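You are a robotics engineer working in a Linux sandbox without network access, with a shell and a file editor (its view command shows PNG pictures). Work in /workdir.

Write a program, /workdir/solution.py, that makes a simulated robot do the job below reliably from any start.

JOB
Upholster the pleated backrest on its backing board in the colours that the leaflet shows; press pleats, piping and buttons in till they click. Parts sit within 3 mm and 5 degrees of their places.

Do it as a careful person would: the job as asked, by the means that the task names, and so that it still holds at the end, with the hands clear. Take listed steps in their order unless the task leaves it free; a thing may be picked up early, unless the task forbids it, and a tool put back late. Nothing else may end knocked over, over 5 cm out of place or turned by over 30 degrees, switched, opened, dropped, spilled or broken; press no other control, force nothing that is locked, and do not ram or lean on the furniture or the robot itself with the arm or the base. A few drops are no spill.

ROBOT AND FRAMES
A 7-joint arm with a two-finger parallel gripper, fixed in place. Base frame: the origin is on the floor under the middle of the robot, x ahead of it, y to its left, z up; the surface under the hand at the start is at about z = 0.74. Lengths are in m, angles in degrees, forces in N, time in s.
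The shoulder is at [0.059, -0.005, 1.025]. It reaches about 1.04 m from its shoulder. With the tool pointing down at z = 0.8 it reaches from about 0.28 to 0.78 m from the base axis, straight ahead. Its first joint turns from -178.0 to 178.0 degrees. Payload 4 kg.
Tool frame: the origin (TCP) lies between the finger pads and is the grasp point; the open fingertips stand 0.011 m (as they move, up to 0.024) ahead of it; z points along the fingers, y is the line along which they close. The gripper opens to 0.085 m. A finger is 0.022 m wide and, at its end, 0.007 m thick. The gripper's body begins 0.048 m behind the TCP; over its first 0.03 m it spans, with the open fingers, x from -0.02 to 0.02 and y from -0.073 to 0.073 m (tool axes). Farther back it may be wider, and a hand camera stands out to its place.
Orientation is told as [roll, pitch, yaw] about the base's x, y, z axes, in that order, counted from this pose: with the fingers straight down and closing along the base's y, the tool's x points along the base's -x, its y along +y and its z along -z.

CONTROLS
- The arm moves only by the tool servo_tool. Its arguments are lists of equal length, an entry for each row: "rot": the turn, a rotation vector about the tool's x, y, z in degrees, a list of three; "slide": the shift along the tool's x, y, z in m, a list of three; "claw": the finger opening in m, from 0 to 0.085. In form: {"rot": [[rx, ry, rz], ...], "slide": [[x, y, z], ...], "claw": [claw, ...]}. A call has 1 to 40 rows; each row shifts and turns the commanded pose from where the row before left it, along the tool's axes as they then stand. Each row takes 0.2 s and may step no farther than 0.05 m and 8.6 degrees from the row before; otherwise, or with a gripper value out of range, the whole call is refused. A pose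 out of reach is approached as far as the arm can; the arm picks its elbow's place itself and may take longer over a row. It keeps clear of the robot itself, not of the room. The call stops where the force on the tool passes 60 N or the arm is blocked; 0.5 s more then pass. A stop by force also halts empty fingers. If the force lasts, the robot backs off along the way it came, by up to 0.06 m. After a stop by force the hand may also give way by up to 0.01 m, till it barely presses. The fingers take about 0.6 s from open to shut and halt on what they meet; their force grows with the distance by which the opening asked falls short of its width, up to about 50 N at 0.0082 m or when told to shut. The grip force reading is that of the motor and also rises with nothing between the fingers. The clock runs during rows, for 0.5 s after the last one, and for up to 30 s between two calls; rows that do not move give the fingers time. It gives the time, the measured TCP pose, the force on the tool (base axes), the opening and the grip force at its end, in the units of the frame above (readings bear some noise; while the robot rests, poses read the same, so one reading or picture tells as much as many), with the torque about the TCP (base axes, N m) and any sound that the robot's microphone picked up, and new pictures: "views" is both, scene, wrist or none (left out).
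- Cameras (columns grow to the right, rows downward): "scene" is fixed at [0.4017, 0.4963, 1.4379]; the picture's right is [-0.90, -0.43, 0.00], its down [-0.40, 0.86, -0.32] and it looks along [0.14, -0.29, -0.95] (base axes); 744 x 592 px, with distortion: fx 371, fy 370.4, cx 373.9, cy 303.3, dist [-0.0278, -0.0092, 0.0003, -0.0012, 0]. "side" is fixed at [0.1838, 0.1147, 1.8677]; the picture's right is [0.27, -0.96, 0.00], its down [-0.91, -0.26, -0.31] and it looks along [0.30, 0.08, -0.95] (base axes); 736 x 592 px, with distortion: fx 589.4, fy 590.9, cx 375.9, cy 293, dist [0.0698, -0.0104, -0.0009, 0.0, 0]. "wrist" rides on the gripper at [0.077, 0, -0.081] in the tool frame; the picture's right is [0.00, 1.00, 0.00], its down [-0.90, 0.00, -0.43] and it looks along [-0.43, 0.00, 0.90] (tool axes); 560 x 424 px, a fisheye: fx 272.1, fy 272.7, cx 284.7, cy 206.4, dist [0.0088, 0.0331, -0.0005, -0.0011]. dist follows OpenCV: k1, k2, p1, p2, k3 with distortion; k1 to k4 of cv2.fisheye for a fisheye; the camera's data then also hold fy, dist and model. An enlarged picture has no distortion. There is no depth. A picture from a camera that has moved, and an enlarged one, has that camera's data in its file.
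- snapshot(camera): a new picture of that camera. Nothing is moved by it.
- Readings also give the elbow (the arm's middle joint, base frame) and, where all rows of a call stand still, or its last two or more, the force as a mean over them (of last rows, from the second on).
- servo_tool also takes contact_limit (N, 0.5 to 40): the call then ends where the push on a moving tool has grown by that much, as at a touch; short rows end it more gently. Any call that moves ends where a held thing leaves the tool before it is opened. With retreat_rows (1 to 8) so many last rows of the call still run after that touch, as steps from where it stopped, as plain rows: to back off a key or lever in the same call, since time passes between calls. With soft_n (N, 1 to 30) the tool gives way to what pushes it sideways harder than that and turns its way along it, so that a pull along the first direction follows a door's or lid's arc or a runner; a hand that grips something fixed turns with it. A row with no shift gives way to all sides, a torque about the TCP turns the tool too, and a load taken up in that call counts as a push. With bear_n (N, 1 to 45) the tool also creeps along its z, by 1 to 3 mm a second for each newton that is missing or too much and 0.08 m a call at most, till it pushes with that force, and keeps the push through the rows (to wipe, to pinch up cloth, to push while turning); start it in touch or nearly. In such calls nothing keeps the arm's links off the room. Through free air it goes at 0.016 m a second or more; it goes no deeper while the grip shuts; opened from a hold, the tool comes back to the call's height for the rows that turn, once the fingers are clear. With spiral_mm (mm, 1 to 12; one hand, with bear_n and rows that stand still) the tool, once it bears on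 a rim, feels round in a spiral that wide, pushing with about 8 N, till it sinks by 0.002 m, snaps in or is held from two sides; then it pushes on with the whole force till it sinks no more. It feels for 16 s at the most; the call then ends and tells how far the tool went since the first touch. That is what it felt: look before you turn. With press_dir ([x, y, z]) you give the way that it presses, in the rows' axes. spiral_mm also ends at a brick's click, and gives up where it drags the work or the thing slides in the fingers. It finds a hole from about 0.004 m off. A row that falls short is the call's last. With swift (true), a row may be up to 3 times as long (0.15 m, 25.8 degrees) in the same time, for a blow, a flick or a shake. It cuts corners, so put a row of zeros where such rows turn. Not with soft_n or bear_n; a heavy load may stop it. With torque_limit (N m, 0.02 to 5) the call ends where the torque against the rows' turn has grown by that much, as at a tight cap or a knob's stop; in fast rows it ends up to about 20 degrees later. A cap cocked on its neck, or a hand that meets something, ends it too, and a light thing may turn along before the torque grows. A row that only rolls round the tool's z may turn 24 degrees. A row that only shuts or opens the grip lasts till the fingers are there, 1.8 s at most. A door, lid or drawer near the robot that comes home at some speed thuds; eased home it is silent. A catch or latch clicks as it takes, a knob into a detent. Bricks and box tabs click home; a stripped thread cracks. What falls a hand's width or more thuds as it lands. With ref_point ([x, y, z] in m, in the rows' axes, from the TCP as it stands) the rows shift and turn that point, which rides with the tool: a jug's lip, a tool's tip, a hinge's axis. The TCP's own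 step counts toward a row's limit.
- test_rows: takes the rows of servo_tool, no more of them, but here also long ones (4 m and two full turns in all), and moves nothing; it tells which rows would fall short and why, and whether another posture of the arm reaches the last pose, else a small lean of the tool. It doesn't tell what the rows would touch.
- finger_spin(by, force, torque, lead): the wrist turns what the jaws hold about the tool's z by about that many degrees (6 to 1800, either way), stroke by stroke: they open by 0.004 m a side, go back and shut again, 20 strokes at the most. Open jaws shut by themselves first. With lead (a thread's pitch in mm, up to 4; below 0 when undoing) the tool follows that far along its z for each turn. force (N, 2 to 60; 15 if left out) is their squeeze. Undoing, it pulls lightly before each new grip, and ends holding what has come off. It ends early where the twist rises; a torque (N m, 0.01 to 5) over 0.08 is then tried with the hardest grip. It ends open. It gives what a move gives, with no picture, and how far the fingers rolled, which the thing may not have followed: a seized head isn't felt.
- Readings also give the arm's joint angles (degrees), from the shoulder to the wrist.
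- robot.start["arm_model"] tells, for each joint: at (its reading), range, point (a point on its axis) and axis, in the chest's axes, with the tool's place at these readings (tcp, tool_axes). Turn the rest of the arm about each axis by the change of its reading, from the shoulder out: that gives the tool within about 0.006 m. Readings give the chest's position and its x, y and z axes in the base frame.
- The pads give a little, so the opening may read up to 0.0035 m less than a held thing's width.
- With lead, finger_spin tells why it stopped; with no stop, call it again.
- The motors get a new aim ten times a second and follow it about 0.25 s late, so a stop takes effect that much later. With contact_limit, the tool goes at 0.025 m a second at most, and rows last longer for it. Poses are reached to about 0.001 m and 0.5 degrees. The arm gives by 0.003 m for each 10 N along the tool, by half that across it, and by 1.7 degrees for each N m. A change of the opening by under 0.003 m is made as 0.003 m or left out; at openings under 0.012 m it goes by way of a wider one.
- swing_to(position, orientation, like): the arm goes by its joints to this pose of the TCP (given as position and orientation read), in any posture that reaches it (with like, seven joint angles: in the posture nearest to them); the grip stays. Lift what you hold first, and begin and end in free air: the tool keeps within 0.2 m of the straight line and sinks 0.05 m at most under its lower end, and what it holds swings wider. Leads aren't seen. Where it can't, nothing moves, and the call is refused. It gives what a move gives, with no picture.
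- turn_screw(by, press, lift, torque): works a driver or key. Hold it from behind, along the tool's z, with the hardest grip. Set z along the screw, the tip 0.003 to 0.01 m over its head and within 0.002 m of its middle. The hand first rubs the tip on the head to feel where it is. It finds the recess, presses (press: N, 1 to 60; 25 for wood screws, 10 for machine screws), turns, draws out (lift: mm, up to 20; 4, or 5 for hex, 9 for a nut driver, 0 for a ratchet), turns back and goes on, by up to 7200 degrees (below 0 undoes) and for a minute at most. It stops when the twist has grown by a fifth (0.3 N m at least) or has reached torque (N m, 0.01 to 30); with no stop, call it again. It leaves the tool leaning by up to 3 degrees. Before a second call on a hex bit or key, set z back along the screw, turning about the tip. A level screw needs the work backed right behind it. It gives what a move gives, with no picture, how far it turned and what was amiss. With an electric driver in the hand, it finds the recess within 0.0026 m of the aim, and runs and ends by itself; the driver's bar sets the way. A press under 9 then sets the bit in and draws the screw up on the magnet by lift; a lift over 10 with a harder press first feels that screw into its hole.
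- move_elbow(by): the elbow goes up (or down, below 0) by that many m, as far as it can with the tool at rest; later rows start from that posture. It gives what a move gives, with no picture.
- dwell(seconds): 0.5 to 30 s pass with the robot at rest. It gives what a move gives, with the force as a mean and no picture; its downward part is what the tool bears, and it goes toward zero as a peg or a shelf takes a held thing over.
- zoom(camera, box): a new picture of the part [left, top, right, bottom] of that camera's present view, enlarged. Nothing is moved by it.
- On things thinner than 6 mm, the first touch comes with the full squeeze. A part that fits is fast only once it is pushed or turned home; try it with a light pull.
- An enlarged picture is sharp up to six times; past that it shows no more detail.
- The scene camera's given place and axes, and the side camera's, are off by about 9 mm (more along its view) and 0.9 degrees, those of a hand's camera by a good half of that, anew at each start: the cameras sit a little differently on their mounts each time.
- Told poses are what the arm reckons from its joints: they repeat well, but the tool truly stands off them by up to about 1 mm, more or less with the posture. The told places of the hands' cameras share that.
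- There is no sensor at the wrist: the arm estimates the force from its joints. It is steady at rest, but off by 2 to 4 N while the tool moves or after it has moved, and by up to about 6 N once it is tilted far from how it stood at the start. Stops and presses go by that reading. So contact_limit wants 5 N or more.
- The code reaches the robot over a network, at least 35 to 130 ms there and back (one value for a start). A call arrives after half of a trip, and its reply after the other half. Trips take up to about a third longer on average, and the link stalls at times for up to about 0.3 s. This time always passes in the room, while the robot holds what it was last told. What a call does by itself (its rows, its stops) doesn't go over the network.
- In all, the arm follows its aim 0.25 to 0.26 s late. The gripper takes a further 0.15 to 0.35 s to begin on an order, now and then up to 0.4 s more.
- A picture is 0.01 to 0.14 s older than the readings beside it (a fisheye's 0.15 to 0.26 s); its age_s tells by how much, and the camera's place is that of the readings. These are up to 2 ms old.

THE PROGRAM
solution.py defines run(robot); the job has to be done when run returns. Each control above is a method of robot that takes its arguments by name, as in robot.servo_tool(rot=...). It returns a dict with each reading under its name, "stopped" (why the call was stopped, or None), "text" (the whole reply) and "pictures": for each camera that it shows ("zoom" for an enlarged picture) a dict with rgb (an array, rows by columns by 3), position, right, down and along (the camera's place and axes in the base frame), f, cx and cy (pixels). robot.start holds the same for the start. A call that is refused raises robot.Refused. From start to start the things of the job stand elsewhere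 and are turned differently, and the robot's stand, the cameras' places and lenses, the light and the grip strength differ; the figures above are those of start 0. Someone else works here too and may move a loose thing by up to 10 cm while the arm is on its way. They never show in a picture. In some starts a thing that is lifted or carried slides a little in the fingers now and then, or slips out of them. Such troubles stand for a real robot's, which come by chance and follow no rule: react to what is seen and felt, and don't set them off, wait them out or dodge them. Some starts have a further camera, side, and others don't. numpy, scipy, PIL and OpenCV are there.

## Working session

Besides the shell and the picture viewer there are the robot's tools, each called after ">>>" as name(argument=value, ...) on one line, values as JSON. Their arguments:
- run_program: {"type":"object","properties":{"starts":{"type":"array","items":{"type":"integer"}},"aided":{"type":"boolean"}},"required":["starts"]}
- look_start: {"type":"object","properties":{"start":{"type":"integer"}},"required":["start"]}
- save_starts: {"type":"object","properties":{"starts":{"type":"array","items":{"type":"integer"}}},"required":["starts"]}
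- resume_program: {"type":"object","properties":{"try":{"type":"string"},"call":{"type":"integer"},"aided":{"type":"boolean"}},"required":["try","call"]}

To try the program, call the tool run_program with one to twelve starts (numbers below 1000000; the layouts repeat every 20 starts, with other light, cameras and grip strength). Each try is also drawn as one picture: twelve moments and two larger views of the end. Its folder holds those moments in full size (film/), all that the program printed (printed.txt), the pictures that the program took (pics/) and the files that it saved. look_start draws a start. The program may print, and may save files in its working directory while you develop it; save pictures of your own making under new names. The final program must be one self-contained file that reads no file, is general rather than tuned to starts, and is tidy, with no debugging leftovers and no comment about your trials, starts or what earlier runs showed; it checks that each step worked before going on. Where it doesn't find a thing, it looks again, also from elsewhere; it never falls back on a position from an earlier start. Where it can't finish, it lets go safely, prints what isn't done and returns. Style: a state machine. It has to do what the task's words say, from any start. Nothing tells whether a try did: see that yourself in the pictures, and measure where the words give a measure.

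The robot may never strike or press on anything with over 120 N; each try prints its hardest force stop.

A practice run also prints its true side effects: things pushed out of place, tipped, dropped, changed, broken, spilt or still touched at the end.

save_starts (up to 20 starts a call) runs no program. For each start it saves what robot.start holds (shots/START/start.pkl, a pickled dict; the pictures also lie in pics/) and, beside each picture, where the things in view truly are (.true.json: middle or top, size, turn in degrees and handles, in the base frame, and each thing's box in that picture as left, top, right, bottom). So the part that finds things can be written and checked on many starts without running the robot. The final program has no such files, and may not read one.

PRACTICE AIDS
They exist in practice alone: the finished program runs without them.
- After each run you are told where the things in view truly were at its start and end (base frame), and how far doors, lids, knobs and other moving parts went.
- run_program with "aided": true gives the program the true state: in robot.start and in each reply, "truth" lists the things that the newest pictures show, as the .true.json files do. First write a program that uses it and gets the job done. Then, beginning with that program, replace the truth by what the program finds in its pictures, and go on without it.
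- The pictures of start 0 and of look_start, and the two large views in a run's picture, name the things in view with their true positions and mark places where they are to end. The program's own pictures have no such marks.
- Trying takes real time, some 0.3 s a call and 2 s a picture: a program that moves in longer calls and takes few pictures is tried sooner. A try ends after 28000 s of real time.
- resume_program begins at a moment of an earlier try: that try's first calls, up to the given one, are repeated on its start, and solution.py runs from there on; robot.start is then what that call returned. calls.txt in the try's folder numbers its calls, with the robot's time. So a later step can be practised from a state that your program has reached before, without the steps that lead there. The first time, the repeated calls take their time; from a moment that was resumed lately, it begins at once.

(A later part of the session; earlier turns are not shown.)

```bash
cd /workdir && cat src/i_plan.py
```

```text
# ---------------------------------------------------------------------------------------------
# Planning how to take a part and where the hand has to bring it
# ---------------------------------------------------------------------------------------------

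PLEAT_PITCH = 0.062
SLACKS = [(0.007, 0.005, 0.0), (0.004, 0.003, 0.3), (0.0025, 0.002, 1.0), (0.0015, 0.001, 2.5)]
RELEASE_SLACK = {"pleat": 0.0035, "bolster": 0.002, "strip": 0.004, "button": 0.007}
MOST_DROP = {"pleat": 0.008, "bolster": 0.014, "strip": 0.016, "button": 0.012}
STRIP_LEAN, SHANK_OUT, SHANK_TIP = 33, 0.018, (0, 0, -0.052)


def places(board, colours):
    """Every part in its place, in the leaflet's order; colours are the pleats', along the board's y."""
    def part(kind, colour, x, y, z, yaw=0):
        return Thing(kind, colour, board @ shift(x, y, z) @ turn(Z, yaw))

    return ([part("pleat", colours[k + 2], 0, k * PLEAT_PITCH, 0.018) for k in (0, 1, -1, 2, -2)]
            + [part("strip", "red", 0, k * PLEAT_PITCH, 0.0165) for k in (1.5, 0.5, -0.5, -1.5)]
            + [part("bolster", "white", x, 0, 0.02, 90) for x in (0.098, -0.098)]
            + [part("button", "blue", x, y, 0.0443) for x, y, _ in BOARD_HOLES[::-1]])


class Grasp:
    """A tool pose that pinches a thing.  give: how far it may rise; final: whether it serves for placing;
    skew: by how much the fingers close askew to the thing, as seen from above."""

    def __init__(self, tool, width, give, cost, final=False, skew=0):
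        self.tool, self.width, self.give, self.final, self.skew = tool, width, give, final, skew
        self.cost, self.opening = cost + (skew / 18) ** 2, None


def pinch(thing, contacts, toward, pitch, roll, depth):
    """The tool pose, and the width, for pinching two contact points given in the thing's frame.  The camera
    is on the side of toward, the fingers point that way by pitch, and their tips pass the contacts by depth."""
    first, second = apply(thing.frame, contacts)
    forward = np.array([first[1] - second[1], second[0] - first[0], 0])
    axes = frame_from(np.zeros(3), forward * np.sign(forward @ toward), -Z) @ turn(X, roll) @ turn(Y, pitch)
    width, deeper = np.abs((second - first) @ axes[:3, 1:3])
    return shift((first + second) / 2) @ axes @ shift(0, 0, deeper / 2 + depth - tip_reach(width)), width


def long_pinches(thing):
    """Grasps across a pleat, bolster or strip, however it lies."""
    upright, sideways = thing.frame[2, 2] > 0.75, abs(thing.frame[2, 2]) < 0.75
    height, by_end = thing.pieces[0].high[2], sideways and thing.kind == "strip"
    if sideways:
        contacts, depth, give = np.array([-height * Z, height * Z]), 0.004, 0.0035
    else:
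        depth, give = {"pleat": (0.01, 0.009), "bolster": (0.0025, 0.005), "strip": (0.003, 0.002)}[thing.kind]
        level = height - (0.004 if thing.kind == "strip" else 0.011) if upright else 0
        contacts = np.array([-thing.half[1] * Y, thing.half[1] * Y]) + level * Z
    offsets = {"pleat": (0.02, 0.04, 0.055), "bolster": (0.031, 0.062, 0.093), "strip": (0.025, 0.045, 0.056, 0.063)}[thing.kind]
    for side, pitch, roll in itertools.product((-1, 1), (0, 15, -15, 30, -30, 45, -45, 55, -55), range(-24, 25, 8)):
        tool, width = pinch(thing, contacts, side * thing.frame[:3, 0], pitch, roll, depth)
        tool = tool @ shift(0.008 * np.clip(pitch / 30, -1, 1), 0, 0)
        askew = abs(90 - angle_between(tool[:3, 2], thing.frame[:3, :3] @ (contacts[1] - contacts[0])))
        if askew >= 25:
            continue
        for offset in (0, *offsets, *np.negative(offsets)):
            final = askew < 12 and abs(offset) > 0.05 if by_end else askew < 5 and upright and abs(offset) < 0.7 * thing.half[0]
            cost = (pitch / 30) ** 2 + (askew / 16) ** 2 + 10 * abs(offset) * (not by_end or not final)
            there = shift(offset * thing.frame[:3, 0]) @ tool
            yield Grasp(there, width, give, cost, final and abs(pitch) < 50)
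            if by_end and abs(pitch) > 20 and abs(offset) < 0.05:
                for skew in (-30, -15, 15, 30):
                    yield Grasp(turn_about(apply(thing.frame, offset * X), Z, skew) @ there, width, give, cost, skew=skew)


def standing_pinches(button):
    """Grasps across the head of a button that stands in a hole."""
    for yaw, pitch in itertools.product(range(0, 360, 15), (0, 20, 40, -20)):
        spun = button.at(button.frame @ turn(Z, yaw))
        tool, width = pinch(spun, [-0.011 * Y, 0.011 * Y], spun.frame[:3, 0], pitch, 0, 0.003)
        yield Grasp(tool, width, 0.002 + 0.0001 * abs(pitch), (pitch / 30) ** 2, True)


def lying_pinches(button, ways):
    """Grasps of a lying button: across its head, across its shank, or over its head from top to underside.
    A way gives the camera's side, the fingers' pitch, roll and skew, and their offset along the pads' width."""
    shank = -button.frame[:3, 2]
    level = button.at(frame_from(button.centre, Z, -shank))
    for side, pitch, roll, skew, offset in ways:
        final = side > 0 and pitch > 25 and not skew
        cost = ((pitch - 41 * final) / 30) ** 2 + (roll / 18) ** 2 + (offset / 0.007) ** 2
        about = turn_about(button.centre, shank, roll)
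        tool = about @ pinch(level, [-0.011 * Y, 0.011 * Y], side * shank, side * pitch, 0, 0.0075)[0]
        yield Grasp(turn_about(button.centre, Z, skew) @ tool @ shift(0.004 * final + offset, 0, 0), 0.022, 0.0055, cost, final, skew)
        for down in (0.02 + offset, 0.036 + offset) if abs(roll) < 20 else ():
            tool = about @ pinch(level, [[0, -0.003, -down], [0, 0.003, -down]], side * shank, pitch, 0, 0.004)[0]
            yield Grasp(turn_about(button.centre + down * shank, Z, skew) @ tool @ shift(0.008 * np.clip(pitch / 30, -1, 1), 0, 0),
                        0.006, 0.0025, cost + 0.5 + 20 * down, skew=skew)
        if abs(skew) < 20:
            tool = pinch(level, [[0.005, 0, -0.004], [0.005, 0, 0.0073]], side * level.frame[:3, 1], 0, roll / 2, 0.001)[0]
            yield Grasp(turn_about(button.centre, Z, skew) @ turn_about(button.centre, shank, pitch) @ tool @ shift(offset, 0, 0),
                        0.012, 0.0015, cost + 2.5, skew=skew)


def pinches(thing, final):
    """Yields sets of grasps to try: the usual ones, then, for a lying button in a tight spot, many odd ones."""
    if thing.kind != "button":
        yield long_pinches(thing)
    elif thing.frame[2, 2] > 0.8:
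        yield standing_pinches(thing)
    else:
        yield lying_pinches(thing, itertools.product(
            (1, -1), (41, 52, 30, 20, 10, 0, -10, -20, -30, -45), (0, -12, 12, -24, 24), (0, -15, 15, -30, 30), (0,)))
        if not final:
            dice, count = np.random.default_rng(0), 3000
            yield lying_pinches(thing, zip(dice.choice((1, -1), count),
                                           *(dice.triangular(-most, 0, most, count) for most in (65, 36, 60)),
                                           dice.uniform(-0.007, 0.007, count)))


def with_room(relief, own, grasp):
    """The grasp with the opening, and at the height, that leave the fingers most room; or None."""
    width, best = grasp.width, None
    least = relief.rise(grasp.tool, width, 0.001) + 0.001
    while grasp.skew and least < grasp.give and own.rise(raised(grasp.tool, max(least, 0)), width + 0.003, 0) > 0:
        width += 0.003
        if width > OPEN - 0.014:
            return None
    for slack, margin, penalty in SLACKS[::-1] if least < grasp.give else ():
        rise = max(0, least, relief.rise(grasp.tool, width + 2 * slack, margin) + 0.001)
        cost = grasp.cost + penalty + 0.6 * rise / grasp.give
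        if rise >= grasp.give:
            break
        if best is None or cost < best.cost:
            best = copy.copy(grasp)
            best.tool, best.opening, best.cost = raised(grasp.tool, rise), width + 2 * slack, cost
    return best


def grasps(relief, arm, thing, final):
    """Yields the grasps for which there is room around the thing, the safest of each set first."""
    own = relief.only(thing)
    for candidates in pinches(thing, final):
        queue = []
        for grasp in candidates:
            if (grasp.final or not final) and arm.model.can_land(grasp.tool):
                grasp.cost += arm.reluctance(grasp.tool)
                heapq.heappush(queue, (grasp.cost, len(queue), grasp))
        while queue:
            _, number, grasp = heapq.heappop(queue)
            if grasp.opening is not None:
                yield grasp
            elif grasp := with_room(relief, own, grasp):
                heapq.heappush(queue, (grasp.cost, number, grasp))


def entry_frames(place, held):
    """The part's frames at which the hand may let it go into its place, each with a cost.
    held is the part's frame in the tool's."""
    if place.kind == "button":
        return [(raised(place.frame, SHANK_OUT) @ turn(Z, yaw), 0) for yaw in range(0, 360, 20)]
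    ways = [place.frame, place.frame @ turn(Z, 180)]
    if place.kind != "strip":
        return [(way, 0) for way in ways]
    if abs(held[1, 2]) < 0.7:
        return [(way @ shift(out, 0, 0), 0) for way in ways for out in (-0.005, 0.005)]
    end = np.sign(inverse(held)[0, 3])
    return [(way @ shift(end * out, -0.00035 * side, 0.0077) @ turn(X, -side * STRIP_LEAN) @ shift(0, 0, 0.0165), 20 * out)
            for way in ways for side in (-1, 1) for out in (0.03, 0.038, 0.046)]


def entry(relief, arm, place, held, width, start):
    """(cost, tool pose) for letting the held thing go into its place, coming from the pose start; or None."""
    options = []
    for frame, cost in entry_frames(place, held):
        tool = frame @ inverse(held)
        leaning = angle_between(frame[:3, 2], Z) > 10
        rise = max(0, relief.rise(tool, width + 2 * RELEASE_SLACK[place.kind], 0.001))
        if tool[2, 2] < -0.25 and rise <= (0 if leaning else MOST_DROP[place.kind]) and arm.model.can_land(tool):
            inward = unit((arm.model.shoulder - tool[:3, 3]) * [1, 1, 0]) @ tool[:3, 2]
            cost += 60 * rise + 0.5 * max(0, inward) + 0.4 * np.linalg.norm(rotation_between(start, tool)) ** 0.3
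            options.append((cost, raised(tool, rise)))
    return easiest(arm, options)


def plan_placing(relief, arm, thing, place):
    """(cost, grasp) for taking the thing straight to its place, or None."""
    best = None
    for grasp in itertools.islice(grasps(relief, arm, thing, True), 40):
        if best is not None and grasp.cost + 0.5 > best[0]:
            break
        into = entry(relief, arm, place, inverse(grasp.tool) @ thing.frame, grasp.width, grasp.tool)
        onto = into and easiest(arm, [(grasp.cost + into[0], grasp.tool)])
        if onto and (best is None or onto[0] < best[0]):
            best = onto[0], grasp
    return best


def plan_taking(relief, arm, thing):
    """(cost, grasp) of the safest grasp of any sort, or None."""
    best = easiest(arm, [(grasp.cost, grasp.tool, grasp) for grasp in itertools.islice(grasps(relief, arm, thing, False), 25)])
    return best and best[::2]


def way_inward(bench, tool, opening, load, wanted):
    """Level tool poses that lead a load round whatever is in the way till it is so far inside the table's
    edge, or as far as may be; none if it is there already."""
    if bench.edge_room(apply(tool, load)).min() > wanted:
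        return []
    half, relief = 30, bench.relief()
    shifts = plane(np.eye(4), *[np.arange(-half, half + 1) * 0.005] * 2)[:, :, None]
    carried, fingers, body = (apply(tool, points) + shifts for points in (load, finger_points(round(1000 * opening)), HAND_BODY))
    hits = [sum((relief.under(points, margin + extra) > points[..., 2]).sum(-1)
                for points, extra in ((carried, 0), (fingers, 0), (body, 0.005))) for margin in (0, 0.005)]
    room = np.minimum(bench.edge_room(carried).min(-1), wanted)
    toll = np.where((hits[0] > hits[0][half, half]) | (room < room[half, half] - 0.007), np.inf, 0.001 + 0.0005 * hits[1])
    cost = np.full(toll.shape, np.inf)
    for _ in range(2 * half):
        cost[half, half] = 0
        cost = np.minimum(cost, toll + ndimage.grey_erosion(cost, structure=-0.0004 * np.array([[1, 0, 1], [0, 0, 0], [1, 0, 1]])))
    cell = np.unravel_index((cost - room).argmin(), cost.shape)
    path = []
    while cost[cell] > 0:
        path.insert(0, shift(shifts[cell]) @ tool)
        around = [tuple(near) for near in np.clip(grid(*[[-1, 0, 1]] * 2).reshape(-1, 2) + cell, 0, 2 * half)]
        cell = min(around, key=lambda near: cost[near])
    return path


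def free_spots(bench, arm, thing):
    """Points of the table with room around them and in easy reach, the best first."""
    points = coarse_plane(bench.frame, TABLE_Z)
    free = bench.table & (bench.relief(thing).under(points) < TABLE_Z + 0.002)
    room = ndimage.distance_transform_edt(free) * COARSE * CELL
    away = np.linalg.norm((points - arm.model.shoulder)[..., :2], axis=-1)
    cost = (0.6 * np.linalg.norm(points - thing.centre, axis=-1) + 0.6 * np.linalg.norm(points - bench.frame[:3, 3], axis=-1)
            + 3 * np.abs(away - 0.5) - 12 * np.minimum(room, 0.07))
    cost[room < 0.03] = np.inf
    spots = []
    while np.isfinite(cost).any() and len(spots) < 10:
        spots.append(points[np.unravel_index(cost.argmin(), cost.shape)])
        cost[np.linalg.norm(points - spots[-1], axis=-1) < 0.04] = np.inf
    return spots


def lies_free(bench, thing, moved, margin):
    """Whether the thing, moved so, is on the table and clear of everything else."""
    points = apply(moved.frame, thing.points)
    return (np.mean(bench.edge_room(points) > 0) > 0.9
            and np.mean(bench.relief(thing).under(points, margin) > moved.heights()[0] + 0.008) < 0.02)


def toppled(thing):
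    return thing.kind in ("pleat", "bolster") and thing.frame[2, 2] < 0.75


def righted(thing):
    """The turn with which a part is put down: as it lay, or rolled so that it falls toward its base."""
    if thing.kind == "button" and thing.frame[2, 2] > 0.8:
        return turn(thing.frame[:3, 1], 50) @ pose(axes=thing.frame[:3, :3])
    roll = np.sign(thing.frame[2, 1]) * 58 * toppled(thing)
    return pose(axes=thing.frame[:3, :3]) @ turn(X, -roll)


def plan_parking(bench, arm, thing, place, held, opening):
    """(tool pose, thing) for putting the held thing down on a free spot from which it can be taken well."""
    relief, found = bench.relief(thing), []
    for rank, spot in enumerate(free_spots(bench, arm, thing)):
        options = []
        for yaw in range(-180, 180, 30):
            parked = thing.at(turn(Z, yaw) @ righted(thing))
            parked = parked.at(shift(spot - apply(parked.frame, thing.points).mean(0)) @ parked.frame).resting_on(TABLE_Z)
            tool = parked.frame @ inverse(held)
            rise = max(0, relief.rise(tool, opening, 0.005) + 0.001)
            if rise < 0.008 and lies_free(bench, thing, parked, 0.016) and (ease := easiest(arm, [(0, tool)], 1)):
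                options.append((ease[0] + abs(yaw) / 300 + 150 * rise + 0.1 * rank, raised(tool, rise), parked))
        for cost, tool, parked in sorted(options, key=lambda option: option[0])[:5]:
            plan = (0,) if toppled(thing) else plan_placing(relief, arm, parked, place)
            found.append((cost + (plan[0] if plan else 10), tool, parked))
            if plan and plan[0] < 1.5:
                break
        if found and min(option[0] for option in found) < 2 + 0.3 * rank:
            break
    return min(found, key=lambda option: option[0])[1:] if found else None


def stroke(bench, arm, thing, contact, direction, distance):
    """(cost, first pose, last pose) for pushing the thing so far at the contact point with shut fingers, or None.
    Their tips go down to the thing's foot, or only just hook over its edge."""
    relief, options = bench.relief(thing), []
    edge = relief.only(thing).under(contact, 0.005)
    outward = unit((contact - arm.model.shoulder) * [1, 1, 0])
    tips = np.concatenate([skin(piece, 0.002) for piece in finger_pieces(0)[:4]])
    for yaw, lean, level in itertools.product(range(0, 360, 90), (0, 15, 30, 45, 52, 58, 64), (thing.heights()[0] + 0.0015, edge - 0.0045)):
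        tool = shift(contact) @ turn(np.cross(outward, Z), lean) @ turn(Z, yaw) @ frame_from(tip_reach(0) * Z, direction, -Z)
        tool = raised(tool, level - apply(tool, tips)[:, 2].min())
        low = [point for point in apply(tool, tips) if point[2] < max(edge, level + 0.001)] - contact
        aside = np.cross(Z, direction)
        tool = shift(-direction * (low @ direction).max() - aside * (low @ aside).mean()) @ tool
        path = np.array([shift(direction * way) @ tool for way in np.linspace(-0.004, distance, 12)])
        if arm.model.can_land(path[0]) and arm.model.can_land(path[-1]):
            rise = max(0, relief.rise(path, 0, 0.002).max() + 0.001)
            if level + rise < edge - 0.003:
                cost = (lean / 40) ** 2 + 100 * (level + rise - thing.heights()[0]) + arm.reluctance(path[0])
                options.append((cost, raised(path[0], rise), raised(path[-1], rise)))
    return easiest(arm, options)


def shoves(thing):
    """Ways to push a thing along or across: (contact point, direction, offset from its middle)."""
    along = unit(thing.frame[:3, 2 if thing.kind == "button" else 0] * [1, 1, 0])
    cloud = np.concatenate(thing.clouds()) - thing.centre
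    for direction in along, -along:
        yield thing.centre + direction * (cloud @ direction).min(), direction, 0
        across = np.cross(Z, direction)
        for offset in (0,) if thing.kind == "button" else (0, -0.8 * thing.half[0], 0.8 * thing.half[0]):
            yield thing.centre + offset * direction + across * (cloud @ across).min(), across, offset


def shoved(thing, direction, offset, distance):
    """The thing after a push across it: straight on at its middle, else swung about a point beyond that."""
    if not offset:
        return thing.at(shift(distance * direction) @ thing.frame)
    beyond = -np.sign(offset) * 0.4 * thing.half[0]
    pivot = thing.centre + beyond * np.cross(direction, Z)
    return thing.at(turn_about(pivot, Z, np.degrees(np.arctan(distance / (offset - beyond)))) @ thing.frame)


def plan_pushing(bench, arm, thing):
    """(cost, first pose, last pose, thing after it) of a push that frees the thing or brings it nearer, or None."""
    def distance_of(part):
        return np.linalg.norm((apply(part.frame, part.points) - arm.model.shoulder)[:, :2], axis=1).min()

    options = []
    for contact, direction, offset in shoves(thing):
        for distance in (0.025, 0.05, 0.075, 0.11):
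            steps = [shoved(thing, direction, offset, way) for way in np.linspace(0.012, distance + 0.005, 6)]
            push = all(lies_free(bench, thing, step, 0) for step in steps) and stroke(bench, arm, thing, contact, direction, distance)
            if not push:
                break
            plan = plan_taking(bench.relief(thing), arm, steps[-1])
            gain = distance_of(thing) - distance_of(steps[-1])
            if plan or gain > 0.015:
                options.append((push[0] + (plan[0] if plan else 14 - 20 * gain) + 5 * distance, *push[1:], steps[-1]))
            if plan and plan[0] < 1:
                break
    return min(options, key=lambda option: option[0], default=None)


def blocks(thing, place):
    """Whether the thing lies where this part, or the fingers that bring it, have to go."""
    points = apply(inverse(place.frame) @ thing.frame, thing.points)
    return bool(np.all(np.abs(points[:, :2]) < place.half[:2] + 0.012, 1).any())


def in_groove(strip, place):
    """Whether a strip stands in the gap where it belongs, however far out of it lengthwise."""
    there = inverse(place.frame) @ strip.frame
    return (strip.kind == "strip" and abs(there[0, 0]) > 0.98 and there[2, 2] > 0.8
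            and np.all(np.abs(there[:3, 3]) < [0.06, 0.006, 0.012]))


def plan_step(bench, arm, place, favourite):
    """What to do next toward filling this place: (action, part, first tool pose, plan)."""
    spares = [part for part in bench.loose if part.like(place)]
    blockers = [part for part in bench.loose if blocks(part, place)]
    if not spares:
        raise Trouble(f"no {place.colour} {place.kind} is in sight")
    options = []

    def consider(action, part, plan, penalty):
        if plan:
            first = plan[1] if action == "push" else plan[1].tool
            options.append((plan[0] + penalty - 1.5 * (part is favourite), action, part, first, plan[1:]))

    def nothing_below(cost):
        return all(option[0] > cost for option in options)

    for part in spares:
        if blockers == [part] and in_groove(part, place):
            return "seat", part, upright_tool(bench, arm, place.frame), None
        if blockers in ([], [part]):
            consider("place", part, plan_placing(bench.relief(part), arm, part, place), 0)
    parts = [part for part in blockers if part not in spares] or blockers or spares
    for part in parts if nothing_below(4.5) else ():
        consider("park", part, plan_taking(bench.relief(part), arm, part), 4)
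    for part in parts if nothing_below(8) else ():
        consider("push", part, plan_pushing(bench, arm, part), 6)
    for part, other in itertools.product(parts, bench.loose) if nothing_below(12) else ():
        if other not in parts and other.spans(part.centre, 0.1) and plan_taking(bench.relief(part, other), arm, part):
            consider("park", other, plan_taking(bench.relief(other), arm, other), 9)
    note("options", [(round(float(o[0]), 1), o[1], o[2].kind, o[2].centre[:2].round(3).tolist()) for o in options])  # DEV
    if not options:
        raise Trouble(f"the hand cannot get at a {parts[0].kind}")
    return min(options, key=lambda option: option[0])[1:]


def upright_tool(bench, arm, frame):
    """The better upright tool pose that has its x along the frame's and its shut fingertips on the origin."""
    tools = [frame_from(frame[:3, 3] + tip_reach(0) * Z, side * frame[:3, 0], -Z) for side in (1, -1)]
    costs = [0.2 * np.linalg.norm(rotation_between(arm.tool, tool)) + 5 * (bench.relief().overlap(tool, HAND_BODY, 0.015) > 0)
             for tool in tools]
    best = easiest(arm, zip(costs, tools), np.inf)
    return best[1] if best else tools[0]
```

```bash
cd /workdir && cat src/b_arm.py src/h_pilot.py
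```

```text
# ---------------------------------------------------------------------------------------------
# The arm
# ---------------------------------------------------------------------------------------------

ROW_SHIFT, ROW_TURN, MOST_ROWS = 0.045, 8.0, 40
WRIST_TO_TCP, ARM_LENGTH = 0.309, 0.728
OPEN = 0.085
POST, POST_ROOM = np.array([-0.04, 0.17]), 0.1  # the post on the robot's own stand, and the arm's berth around it


def tip_reach(opening):
    """How far the fingertips stand ahead of the TCP at this opening."""
    return np.sqrt(0.0575 ** 2 - (opening / 2 - 0.0057) ** 2) - 0.0335


def finger_pieces(opening):
    """The corners of convex pieces, in the tool's frame, that make up the fingers and the palm."""
    inner, tip = opening / 2, tip_reach(opening)
    sections = [(tip, 0.011, inner, inner + 0.0075), (tip - 0.012, 0.011, inner, inner + 0.009),
                (tip - 0.036, 0.0135, inner, inner + 0.026), (tip - 0.046, 0.0195, inner, inner + 0.032),
                (-0.05, 0.02, 0.0, max(inner + 0.032, 0.056)), (-0.078, 0.02, 0.0, max(inner + 0.03, 0.062))]
    return [np.array([[x, side * y, z] for z, half, near, far in pair for x in (-half, half) for y in (near, far)])
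            for pair in zip(sections, sections[1:]) for side in (-1, 1)]


class Kinematics:
    """The arm's model, used to tell beforehand which poses and paths it can take."""

    def __init__(self, start):
        model, chest = start["arm_model"], np.array(start["chest position"])
        self.zero, self.range = np.radians(model["at"]), np.radians(model["range"])
        self.points = np.array(model["point"]) + chest
        self.axes = np.array([unit(axis) for axis in model["axis"]])
        self.cross = np.array([np.cross(axis, -np.eye(3)) for axis in self.axes])
        self.tool = pose(np.array(model["tcp"]) + chest, np.array(model["tool_axes"]).T)
        self.shoulder = self.points[1] * [1, 0, 1]

    def forward(self, joints):
        """The tool's pose, and a point on each joint's axis with its direction."""
        angle = (joints - self.zero)[:, None, None]
        turns = np.eye(3) + np.sin(angle) * self.cross + (1 - np.cos(angle)) * self.cross @ self.cross
        axes, origin, points, directions = np.eye(3), np.zeros(3), [], []
        for point, axis, step in zip(self.points, self.axes, turns):
            points.append(axes @ point + origin)
            directions.append(axes @ axis)
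            axes = axes @ step
            origin = points[-1] - axes @ point
        return pose(origin, axes) @ self.tool, np.array(points), np.array(directions)

    def follow(self, goal, joints, steps=12, tidy=True):
        """Joint angles near these that reach goal, or None.  Unless tidy, they are found as the robot
        finds them in rows: by the least motion, which lets the elbow swing out."""
        low, high = self.range[:, 0] + 0.04, self.range[:, 1] - 0.04
        for count in range(steps):
            tool, points, axes = self.forward(joints)
            miss = np.r_[goal[:3, 3] - tool[:3, 3], 0.3 * tool[:3, :3] @ rotation_between(tool, goal)]
            if np.linalg.norm(miss) < 0.001 and count >= steps // 4:
                return joints
            jacobian = np.vstack([np.cross(axes, tool[:3, 3] - points).T, 0.3 * axes.T])
            solver = jacobian.T @ np.linalg.inv(jacobian @ jacobian.T + 1e-4 * np.eye(6))
            wish = np.maximum(0, low + 0.4 - joints) - np.maximum(0, joints - high + 0.4)
            wish[2] -= 0.15 * joints[2] * tidy
            step = solver @ miss + (wish - solver @ jacobian @ wish) * (count < 0.7 * steps)
            joints = np.clip(joints + step / max(1, np.abs(step).max() / 0.3), low, high)
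        return None

    def elbow(self, joints):
        return self.forward(joints)[1][3]

    def crowding(self, joints):
        """How far the arm has come into the berth around the post; below zero outside it."""
        points = self.forward(joints)[1][:, :2]
        return POST_ROOM - np.linalg.norm(np.linspace(points[1:5], points[2:6], 5) - POST, axis=-1).min()

    def strain(self, joints):
        """Zero for an easy posture.  It grows as the elbow swings out, a joint nears its stop, the wrist
        straightens or the arm nears the post."""
        room = np.minimum(joints - self.range[:, 0], self.range[:, 1] - joints)
        return (abs(joints[2]) + 4 * np.maximum(0, 0.4 - room).sum() + 3 * max(0, 0.55 - joints[5])
                + 50 * max(0, self.crowding(joints) + 0.02))

    def in_reach(self, goal, spare=0.0):
        return 0.27 < np.linalg.norm(goal[:3, 3] - WRIST_TO_TCP * goal[:3, 2] - self.shoulder) < ARM_LENGTH - spare

    def can_land(self, goal):
        return self.in_reach(goal, 0.004) and self.in_reach(raised(goal, 0.05), 0.002)

    def posture(self, goal):
        """The easiest joint angles that reach goal, or None."""
        if not self.in_reach(goal):
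            return None
        wrist = goal[:3, 3] - WRIST_TO_TCP * goal[:3, 2] - self.shoulder
        seed = np.array([np.arctan2(wrist[1], wrist[0]), 0.7, 0, 1.4, 0, 1.0, 0])
        roll = rotation_between(self.forward(seed)[0], goal)[2]
        roll *= np.sign(self.axes[6] @ self.tool[:3, 2])
        rolls = [roll] if abs(roll) < 1.8 else [2.3, -2.3]
        found = [self.follow(goal, np.r_[seed[:6], last], 40) for last in rolls]
        return min((joints for joints in found if joints is not None), key=self.strain, default=None)

    def track(self, path, joints, tidy=True):
        """The postures along a path of poses, or None where the arm cannot follow it."""
        postures = []
        for goal in path:
            reached = self.follow(goal, joints, tidy=tidy)
            if reached is None or np.abs(reached - joints).max() > 0.9:
                return None
            joints = reached
            postures.append(joints)
        return postures


def line(start, goal, step=ROW_SHIFT):
    """Poses from start (left out) to goal, close enough for one row each."""
    rows = max(np.linalg.norm(goal[:3, 3] - start[:3, 3]) / step,
               np.degrees(np.linalg.norm(rotation_between(start, goal))) / ROW_TURN)
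    rows = max(1, int(np.ceil(rows)))
    return [blend(start, goal, (row + 1) / rows) for row in range(rows)]


def sweep(start, goal, corners, long_way):
    """Poses from start over the corners to goal, spinning about the vertical one way or the other."""
    twist = Rotation.from_matrix(goal[:3, :3] @ start[:3, :3].T).as_quat()
    spin = (np.degrees(2 * np.arctan2(twist[2], twist[3])) + 180) % 360 - 180
    spin -= 360 * np.sign(spin) * long_way
    leant = turn(Z, -spin) @ goal
    stops = np.array([start[:3, 3], *corners, goal[:3, 3]])
    length = np.r_[0, np.cumsum(np.linalg.norm(np.diff(stops, axis=0), axis=1) + 1e-9)]
    angle = np.hypot(spin, np.degrees(np.linalg.norm(rotation_between(start, leant))))
    rows = int(np.ceil(max(length[-1] / ROW_SHIFT, angle / ROW_TURN)))
    return [pose([np.interp(share * length[-1], length, axis) for axis in stops.T],
                 (turn(Z, share * spin) @ blend(start, leant, share))[:3, :3])
            for share in np.linspace(0, 1, rows + 1)[1:]]


class Arm:
    """Sends motions to the robot and keeps its latest readings.  The robot counts each row from the pose
    that it was last told, which is reckoned here as aim and kept in step with the readings."""

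    def __init__(self, robot):
        self.robot, self.model, self.claw = robot, Kinematics(robot.start), OPEN
        self.snaps, self.failed = 0, []
        self.read(robot.start)
        self.aim = self.tool

    def read(self, reply):
        lean = Rotation.from_euler("xyz", reply["orientation"], degrees=True).as_matrix()
        self.tool = pose(reply["position"], lean @ TOOL_DOWN)
        self.joints = np.radians(reply["joint angles"])
        self.gap, self.force = reply["finger_gap"], np.array(reply["wrist_force"])
        self.stopped = reply["stopped"]
        self.snaps += "snap" in reply["text"]
        trace(self, reply)  # DEV

    def run(self, path, claw=None, rest=0, **options):
        """Follows a path of poses, then stands still for so many rows.  False if it was stopped."""
        self.claw = self.claw if claw is None else float(np.clip(claw, 0, OPEN))
        path = list(path) + [path[-1]] * rest
        while path:
            rows, path = path[:MOST_ROWS], path[MOST_ROWS:]
            steps = [inverse(a) @ b for a, b in zip([self.aim] + rows, rows)]
            if np.linalg.norm(steps[0][:3, 3]) > 0.049 or np.linalg.norm(rotation_between(self.aim, rows[0])) > 0.148:
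                path = line(self.aim, rows[0]) + rows[1:] + path
                continue
            self.read(self.robot.servo_tool(
                rot=[np.degrees(rotation_between(np.eye(4), step)).round(4).tolist() for step in steps],
                slide=[step[:3, 3].round(6).tolist() for step in steps], claw=[self.claw] * len(steps), **options))
            told = min(rows, key=self.miss) if self.stopped else rows[-1]
            note("   e", ((self.tool[:3, 3] - told[:3, 3]) * 1000).round(1), np.degrees(rotation_between(told, self.tool)).round(1))  # DEV
            self.aim = blend(told, self.tool, 1 if np.linalg.norm(rotation_between(told, self.tool)) > 0.035 else 0.15)
            astray = self.stopped or np.linalg.norm(self.tool[:3, 3] - told[:3, 3]) > 0.002
            self.aim[:3, 3] = blend(told, self.tool, 1 if astray else 0.3)[:3, 3]
            if self.stopped:
                return False
        return True

    def move(self, goal, claw=None, rest=0, step=ROW_SHIFT, **options):
        return self.run(line(self.aim, goal, step), claw, rest, **options)

    def step(self, by, **options):
        return self.move(shift(by) @ self.aim, **options)

    def fly(self, path, claw=None):
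        """Follows a path through free air in legs, raising the elbow wherever it swings far out or to the post."""
        while path:
            postures = self.model.track(path, self.joints, tidy=False) or []
            awkward = [row for row, joints in enumerate(postures)
                       if abs(joints[2]) > (0.2 if self.model.crowding(joints) > -0.03 else 1)]
            rows = max(2, min(awkward, default=len(path)))
            leg, path = path[:rows], path[rows:]
            if not self.run(leg, claw, rest=0 if path else 2):
                return False
            self.raise_elbow(0.001 if path else 0.012)
        return True

    def raise_elbow(self, least):
        """Raises the elbow to its easy place, if that is at least so much higher."""
        easy = self.model.follow(self.model.forward(self.joints)[0], self.joints, 160)
        by = 0 if easy is None else (self.model.elbow(easy) - self.model.elbow(self.joints))[2]
        if by > least:
            note("   elbow", by, np.degrees(easy))  # DEV
            self.read(self.robot.move_elbow(by=float(by)))

    def feel(self, goal, limit=6, slack=0.002, step=0.005):
        """Moves gently to goal, or till something is touched.  The force is only estimated, so a touch
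        with more than slack to go is put to the proof with a firmer one."""
        if not self.move(goal, step=step, contact_limit=limit) and self.miss(goal) > slack:
            self.move(goal, step=step, contact_limit=limit + 3)

    def set_fingers(self, opening):
        self.run([self.aim], opening)

    def bear(self, force, rows=5, **options):
        self.run([self.aim] * rows, bear_n=force, press_dir=(-self.aim[2, :3]).round(4).tolist(), **options)

    def swing(self, goal, joints):
        lean = Rotation.from_matrix(goal[:3, :3] @ TOOL_DOWN).as_euler("xyz", degrees=True)
        try:
            self.read(self.robot.swing_to(position=goal[:3, 3].tolist(), orientation=lean.tolist(),
                                          like=np.degrees(joints).tolist()))
        except self.robot.Refused:
            return False
        self.aim = self.tool
        return not self.stopped

    def miss(self, goal):
        return apart(self.tool, goal)

    def reluctance(self, tool):
        """A cost for poses like those at which the hand has failed before."""
        return sum(1.5 * np.exp(-(apart(tool, failed) / 0.03) ** 2) for failed in self.failed)


# ---------------------------------------------------------------------------------------------
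# Going places and looking
# ---------------------------------------------------------------------------------------------

CLEARANCE, LOWEST_FLIGHT, HOVER = 0.012, 0.78, 0.06


def easiest(arm, options, worst=1.5):
    """Of (cost, tool, ...) options, the one that is best once the arm's strain is counted, or None."""
    best = None
    for option in sorted(options, key=lambda option: option[0]):
        if best is not None and option[0] >= best[0] - 0.3:
            break
        joints = arm.model.posture(option[1])
        if joints is not None and arm.model.strain(joints) < worst:
            cost = option[0] + arm.model.strain(joints)
            best = (cost, *option[1:]) if best is None or cost < best[0] else best
    return best


def headroom(relief, tools, opening, load):
    """How far each tool pose has to rise for the hand, and the points that it carries, to fly freely."""
    points = finger_points(round(1000 * opening))[:60]
    needed = relief.rise(tools, opening, 0.009)
    if load is not None:
        points, needed = np.r_[points, load], np.maximum(needed, relief.overlap(tools, load, 0.009))
    lowest = (tools[..., 2, :3] @ points.T).min(-1) + tools[..., 2, 3]
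    return np.maximum(needed, LOWEST_FLIGHT - lowest) + CLEARANCE


def routes(arm, relief, board, goal, opening, load):
    """Paths that take the hand, and the points that it carries, up, across and down to goal; shortest first."""
    ends = apply(inverse(board), [arm.aim[:3, 3], goal[:3, 3]])
    found = []
    for lane, long_way in itertools.product((None, 0.02, -0.06), (0, 1)):
        corners = [] if lane is None else apply(board, [[lane, y, z] for _, y, z in ends + 0.2 * (ends[::-1] - ends)])
        across = np.array([arm.aim] + sweep(arm.aim, goal, corners, long_way))
        dense = np.array([tool for a, b in zip(across, across[1:]) for tool in (a, blend(a, b, 0.5))] + [goal])
        needed = dense[:, 2, 3] + headroom(relief, dense, opening, load)
        level = np.maximum(across[:, 2, 3], ndimage.maximum_filter1d(needed, 5)[::2])
        level = np.minimum(np.maximum.accumulate(level), np.maximum.accumulate(level[::-1])[::-1])
        level = np.max(level - 0.015 * np.abs(np.subtract(*np.indices((len(level),) * 2))), 1)
        stops = [raised(tool, z - tool[2, 3]) for tool, z in zip(across, level)]
        stops = [arm.aim, *stops, goal]
        path = [tool for a, b in zip(stops, stops[1:]) for tool in line(a, b, 0.048) if np.abs(a - b).max() > 1e-4] or [goal]
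        found.append((len(path) + 100 * (level.max() - across[:, 2, 3].max()), path))
    return [path for _, path in sorted(found, key=lambda route: route[0])]


class Pilot:
    """Moves the hand about over the bench and takes its pictures."""

    def __init__(self, robot):
        self.robot, self.arm = robot, Arm(robot)
        self.lens, self.mount = View(robot.start["pictures"]["wrist"]), np.eye(4)
        self.tint = self.table = None

    def route(self, bench, goal, load=None, claw=None):
        """The easiest path to goal that the arm can follow, or None."""
        arm, options = self.arm, []
        for path in routes(arm, bench.relief(), bench.frame, goal, max(arm.gap, claw or 0), load):
            postures = arm.model.track(path, arm.joints)
            if postures:
                strains = [arm.model.strain(joints) for joints in postures]
                options.append((0.03 * len(path) + strains[-1] + 0.3 * max(strains), len(options), path))
                if max(strains) < 1:
                    break
        return min(options)[2] if options else None

    def travel(self, bench, goal, load=None, claw=None):
        """Takes the hand to goal over the bench, by the joints if rows will not do."""
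        arm = self.arm
        if arm.joints[5] < 0 and load is None:
            self.unwind(bench, goal, load)
        path = self.route(bench, goal, load, claw)
        if path is not None and not arm.fly(path, claw):
            raise Trouble("the hand was stopped on its way: " + arm.stopped)
        if arm.miss(goal) > 0.01:
            note("SWING", path is None, arm.miss(goal))  # DEV
            self.unwind(bench, goal, load)
            path = self.route(bench, goal, load, claw)
            if path is None or not arm.fly(path, claw) or arm.miss(goal) > 0.01:
                raise Trouble("the arm found no way to a pose")

    def hover(self, bench, tool, load=None, claw=None):
        """Takes the hand to the lowest pose, straight over this one, at which it can fly freely."""
        above = raised(tool, max(0, headroom(bench.relief(), tool, self.arm.gap if claw is None else claw, load)))
        if self.arm.miss(above) > 0.0025 or claw is not None:
            self.travel(bench, above, load, claw)
        if self.arm.miss(above) > 0.0025:
            self.arm.move(above)

    def lower(self, bench, tool, load=None, claw=None, beyond=0.0):
        """Comes gently down on a pose, or so far beyond it, and tells how far above it the hand ended."""
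        self.hover(bench, tool, load, claw)
        self.arm.feel(raised(tool, -beyond), slack=beyond + 0.003)
        return self.arm.tool[2, 3] - tool[2, 3]

    def unwind(self, bench, goal, load):
        """Gives the arm a fresh posture, high over the near side of the board."""
        arm = self.arm
        high = shift(apply(bench.frame, [-0.05, 0, 0.3]))
        here = high @ pose(axes=frame_from(np.zeros(3), arm.tool[:3, 0], -Z)[:3, :3])
        path = self.route(bench, here, load)
        arm.fly(path or line(arm.aim, raised(arm.aim, max(0.02, high[2, 3] - arm.tool[2, 3]))))
        for side in (goal[:3, 0], bench.frame[:3, 0]):
            there = high @ frame_from(np.zeros(3), side, -Z)
            joints = arm.model.posture(there)
            if joints is not None and arm.swing(there, joints):
                return

    def vantage(self, bench, target, distance, sides, aside=np.zeros(3)):
        """An easy pose from which the camera sees target as steeply as may be, from a point this far aside."""
        arm, options = self.arm, []
        outward = unit((target - arm.model.shoulder) * [1, 1, 0])
        for (rank, side), back in itertools.product(enumerate(sides), np.arange(-0.12, 0.25, 0.03)):
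            eye = target + aside + distance * Z - back * outward
            axes = frame_from(np.zeros(3), side, target - eye) @ turn(Y, 12.5)
            tool = shift(eye) @ axes @ shift(-CAMERA_ON_TOOL[:3, 3])
            if bench.relief().rise(tool, OPEN, 0.009) < -0.015 and arm.model.in_reach(tool, 0.01):
                options.append((10 * abs(back) + 0.3 * rank, tool))
        best = easiest(arm, options)
        if best is None:
            raise Trouble("there is no pose to look from")
        return best[1]

    def develop(self, view):
        """Sets a view's camera right and sorts its colours, once the camera and the table are known."""
        if self.tint is not None:
            view.remount(self.mount)
            view.classify(self.tint, self.table)
        return view

    def wide_view(self):
        return self.develop(View(self.robot.snapshot(camera="wrist")["pictures"]["wrist"], self.arm.tool, self.arm.gap))

    def close_view(self, points, least=45):
        """An enlarged picture of these points, at least so many pixels to each side."""
        self.lens.camera = self.arm.tool @ self.mount @ CAMERA_ON_TOOL
        size, pixels = np.array(self.lens.rgb.shape[1::-1]), self.lens.project(points)
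        pixels = np.clip(pixels[np.abs(pixels).max(1) < 5000], 0, size)
        if not len(pixels):
            return self.wide_view()
        half = np.clip(np.ptp(pixels, axis=0).max() / 2 + 12, least, 190)
        middle = np.clip((pixels.min(0) + pixels.max(0)) / 2, half, size - half)
        reply = self.robot.zoom(camera="wrist", box=[int(k) for k in np.r_[middle - half, middle + half]])
        return self.develop(View(reply["pictures"]["zoom"], self.arm.tool, self.arm.gap))
```

```bash
cd /workdir && cat build.py st.sh tr.sh lg.sh resume.py devtools.py; ls runs
```

```text
import sys,glob,re
# build.py final | dev [upto] [extra.py]
mode=sys.argv[1]; upto=sys.argv[2] if len(sys.argv)>2 else 'z'
code=''.join(open(f).read() for f in sorted(glob.glob('src/*.py')) if f.split('/')[-1][0]<=upto)
if mode=='final':
    code=''.join(l for l in code.splitlines(True) if not l.rstrip().endswith('# DEV')).rstrip()+'\n'
else:
    code+=open('devtools.py').read()
    for f in sys.argv[3:]: code+=open(f).read()
open('solution.py','w').write(code); compile(code,'solution.py','exec'); print(len(code.splitlines()),'lines')
#!/bin/bash
# steps & troubles, compact: run [tail]
grep -E "^(STEP|TROUBLE|SWING|inward|keep .* (stock|look))" /workdir/runs/$1/log.txt | sed -e "s/'final': //;s/'width': /w/;s/'give': /g/;s/'skew': /sk/;s/'cost': /c/;s/'opening': /o/;s/^STEP //" | awk '/^keep/{k=$2" "$3" "$4; if($3=="stock")print k; next} {key=$1$2$3; if(k~/look/){print $0" @"k; k=""} else if($1!~/^[0-9]/) print}' | tail -${2:-30} | cut -c1-150
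#!/bin/bash
# context of each trouble: run [before] [which]
grep -v '^   e' /workdir/runs/$1/log.txt | grep -vE '^(options|== choose)' | sed -e 's/mean force: [^|]*//' -e "s/'final': //;s/'width': /w/;s/'give': /g/;s/'skew': /sk/;s/'cost': /c/;s/'opening': /o/" | awk -v B=${2:-10} -v W=${3:-0} '{L[NR]=$0} /^TROUBLE/{n++; if(W==0||W==n){print "--- " n; for(i=NR-B;i<=NR;i++) print L[i]}}' | cut -c1-${4:-200}
#!/bin/bash
# short log
grep -vE '^(   |== (choose|look|grip|record|carry|insert|press)|options)' /workdir/runs/$1/log.txt | cut -c1-${2:-170}
# resume.py RUN K [extra.py | state]: solution.py that restores the job from kept state K
import sys,glob,pickle,base64,zlib,os,subprocess
run,k,extra=sys.argv[1:4]; subprocess.run(['python3','build.py','dev'],stdout=subprocess.DEVNULL)
d=pickle.load(open(glob.glob(f'runs/{run}/k{int(k):03d}_*.pkl')[0],'rb')); d.pop('views')
first=sys.argv[4] if len(sys.argv)>4 else run
st=pickle.load(open(glob.glob(f'runs/{first}/k001_survey.pkl')[0],'rb'))['start']; st=dict(st,pictures={'wrist':dict(st['pictures']['wrist'],rgb=st['pictures']['wrist']['rgb']*0)})
blob=base64.b64encode(zlib.compress(pickle.dumps((d,st)))).decode()
code=f'''
def restore(robot):
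    import base64,zlib
    d,st=_pk.loads(zlib.decompress(base64.b64decode("{blob}")))
    for key in ('arm_model','chest position','pictures'): robot.start[key]=st[key]
    if 'position' not in robot.start: robot.start.update({{k:v for k,v in robot.dwell(seconds=0.5).items() if k!='pictures'}})
    job=Job(robot); b=job.bench=Bench(d['frame']); b.table=d['table']; b.ground=np.kron(d['ground'],np.ones((5,5),np.float32))
    def T(x):
        t=Thing(*x[:3]); t.share=x[3]; return t
    for x in d['things']: (b.stands if x[1]=='wood' else b.loose).append(T(x))
    b.placed=[T(x) for x in d['placed']]; job.todo=[T(x) for x in d['todo']] if d['todo'] else None
    job.pilot.mount,job.pilot.tint,job.pilot.table=d['mount'],d['tint'],coarse_plane(b.frame,TABLE_Z)[b.table]
    job.arm.claw=0 if job.arm.gap<0.002 else job.arm.gap; job.part=d['part'] and T(d['part'])
    return job
'''
code+=open(extra).read() if extra.endswith('.py') else f'def run(robot):\n    job=restore(robot); job.locate=job.{extra}; job.run()\n'
open('solution.py','a').write(code); compile(open('solution.py').read(),'s','exec')

import pickle as _pk, os as _os
_LOG=[]; _N=[0]
def _w(s):
    with open('log.txt','a') as f: f.write(s+'\n')
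def trace(arm,o):
    arm.clock=o['clock']
    t=[l for l in o['text'].split('\n') if not l.startswith(('clock','position','orient','wrist_f','ft_t','finger_g','gripper_f','joint','elbow','chest'))]
    _w(f"   > t{o['clock']} {o['position']} {o['orientation']} F{o['wrist_force']} gap {o['finger_gap']} q{[round(x) for x in o['joint angles']]} {' | '.join(t)[:160].replace('the force on the tool changed by as much as was asked; the commanded pose now lies on the row','touch').replace('s line, as far along as the tool got','')}")
def _r(x):
    if isinstance(x,(float,np.floating)): return round(float(x),4)
    if isinstance(x,np.integer): return int(x)
    if isinstance(x,np.ndarray): return [_r(k) for k in (x.round(1) if np.abs(x).max(initial=0)>1.01 else x.round(3))] if x.ndim else _r(float(x))
    if isinstance(x,(list,tuple)): return [_r(k) for k in x]
    if isinstance(x,dict): return {k:_r(v) for k,v in x.items()}
    return x
def note(*a):
    a=_r(a)
    with np.printoptions(precision=4,suppress=True,linewidth=200): _w(' '.join(str(x) for x in a))
def keep(name,thing):
    _N[0]+=1
    with open(f'k{_N[0]:03d}_{name}.pkl','wb') as f: _pk.dump(thing,f)
def keep_state(job,name,views=()):
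    b=job.bench; T=lambda ts:[(t.kind,t.colour,t.frame,getattr(t,'share',0)) for t in ts]
    if name=='stock': note('stock',[(t.kind[0]+t.colour[0],(apply(inverse(b.frame),t.centre)*1000).round().astype(int).tolist(),round(float(t.share),2)) for t in b.stands+b.loose])
    note('keep',_N[0]+1,name,job.arm.clock)
    keep(name,dict(frame=b.frame,table=b.table,ground=b.ground[::5,::5].copy(),things=T(b.stands+b.loose),placed=T(b.placed),mount=job.pilot.mount,tint=job.pilot.tint,
        part=job.part and T([job.part])[0],held=job.held,tool=job.arm.tool,joints=job.arm.joints,approach=job.approach,todo=job.todo and T(job.todo),
        views=[dict(v.__dict__,layers={},rgb=v.rgb.astype(np.uint8)) for v in views]))
002_start0
003_start7
004_start7
005_start7
006_start7
007_start7
008_start7
009_start7
010_start7
011_start7
012_start7
013_start0
013_start13
014_start0
014_start1
014_start2
014_start3
014_start4
014_start5
014_start6
014_start7
014_start8
014_start9
015_start10
015_start11
015_start12
015_start13
015_start14
015_start15
015_start16
015_start17
015_start18
015_start19
016_start0
016_start1
016_start11
017_start13
017_start14
018_start13
018_start14
019_start7
020_start7
021_start17
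021_start5
021_start7
022_start7
023_start7
024_start7
025_start21
025_start22
025_start23
025_start24
026_start26
026_start28
026_start29
026_start30
026_start32
026_start36
027_start29
028_start29
029_start31
029_start33
029_start40
029_start49
```

```bash
cd /workdir && cp -r src bak/src_030 && python3 build.py dev
```

```text
2167 lines
```

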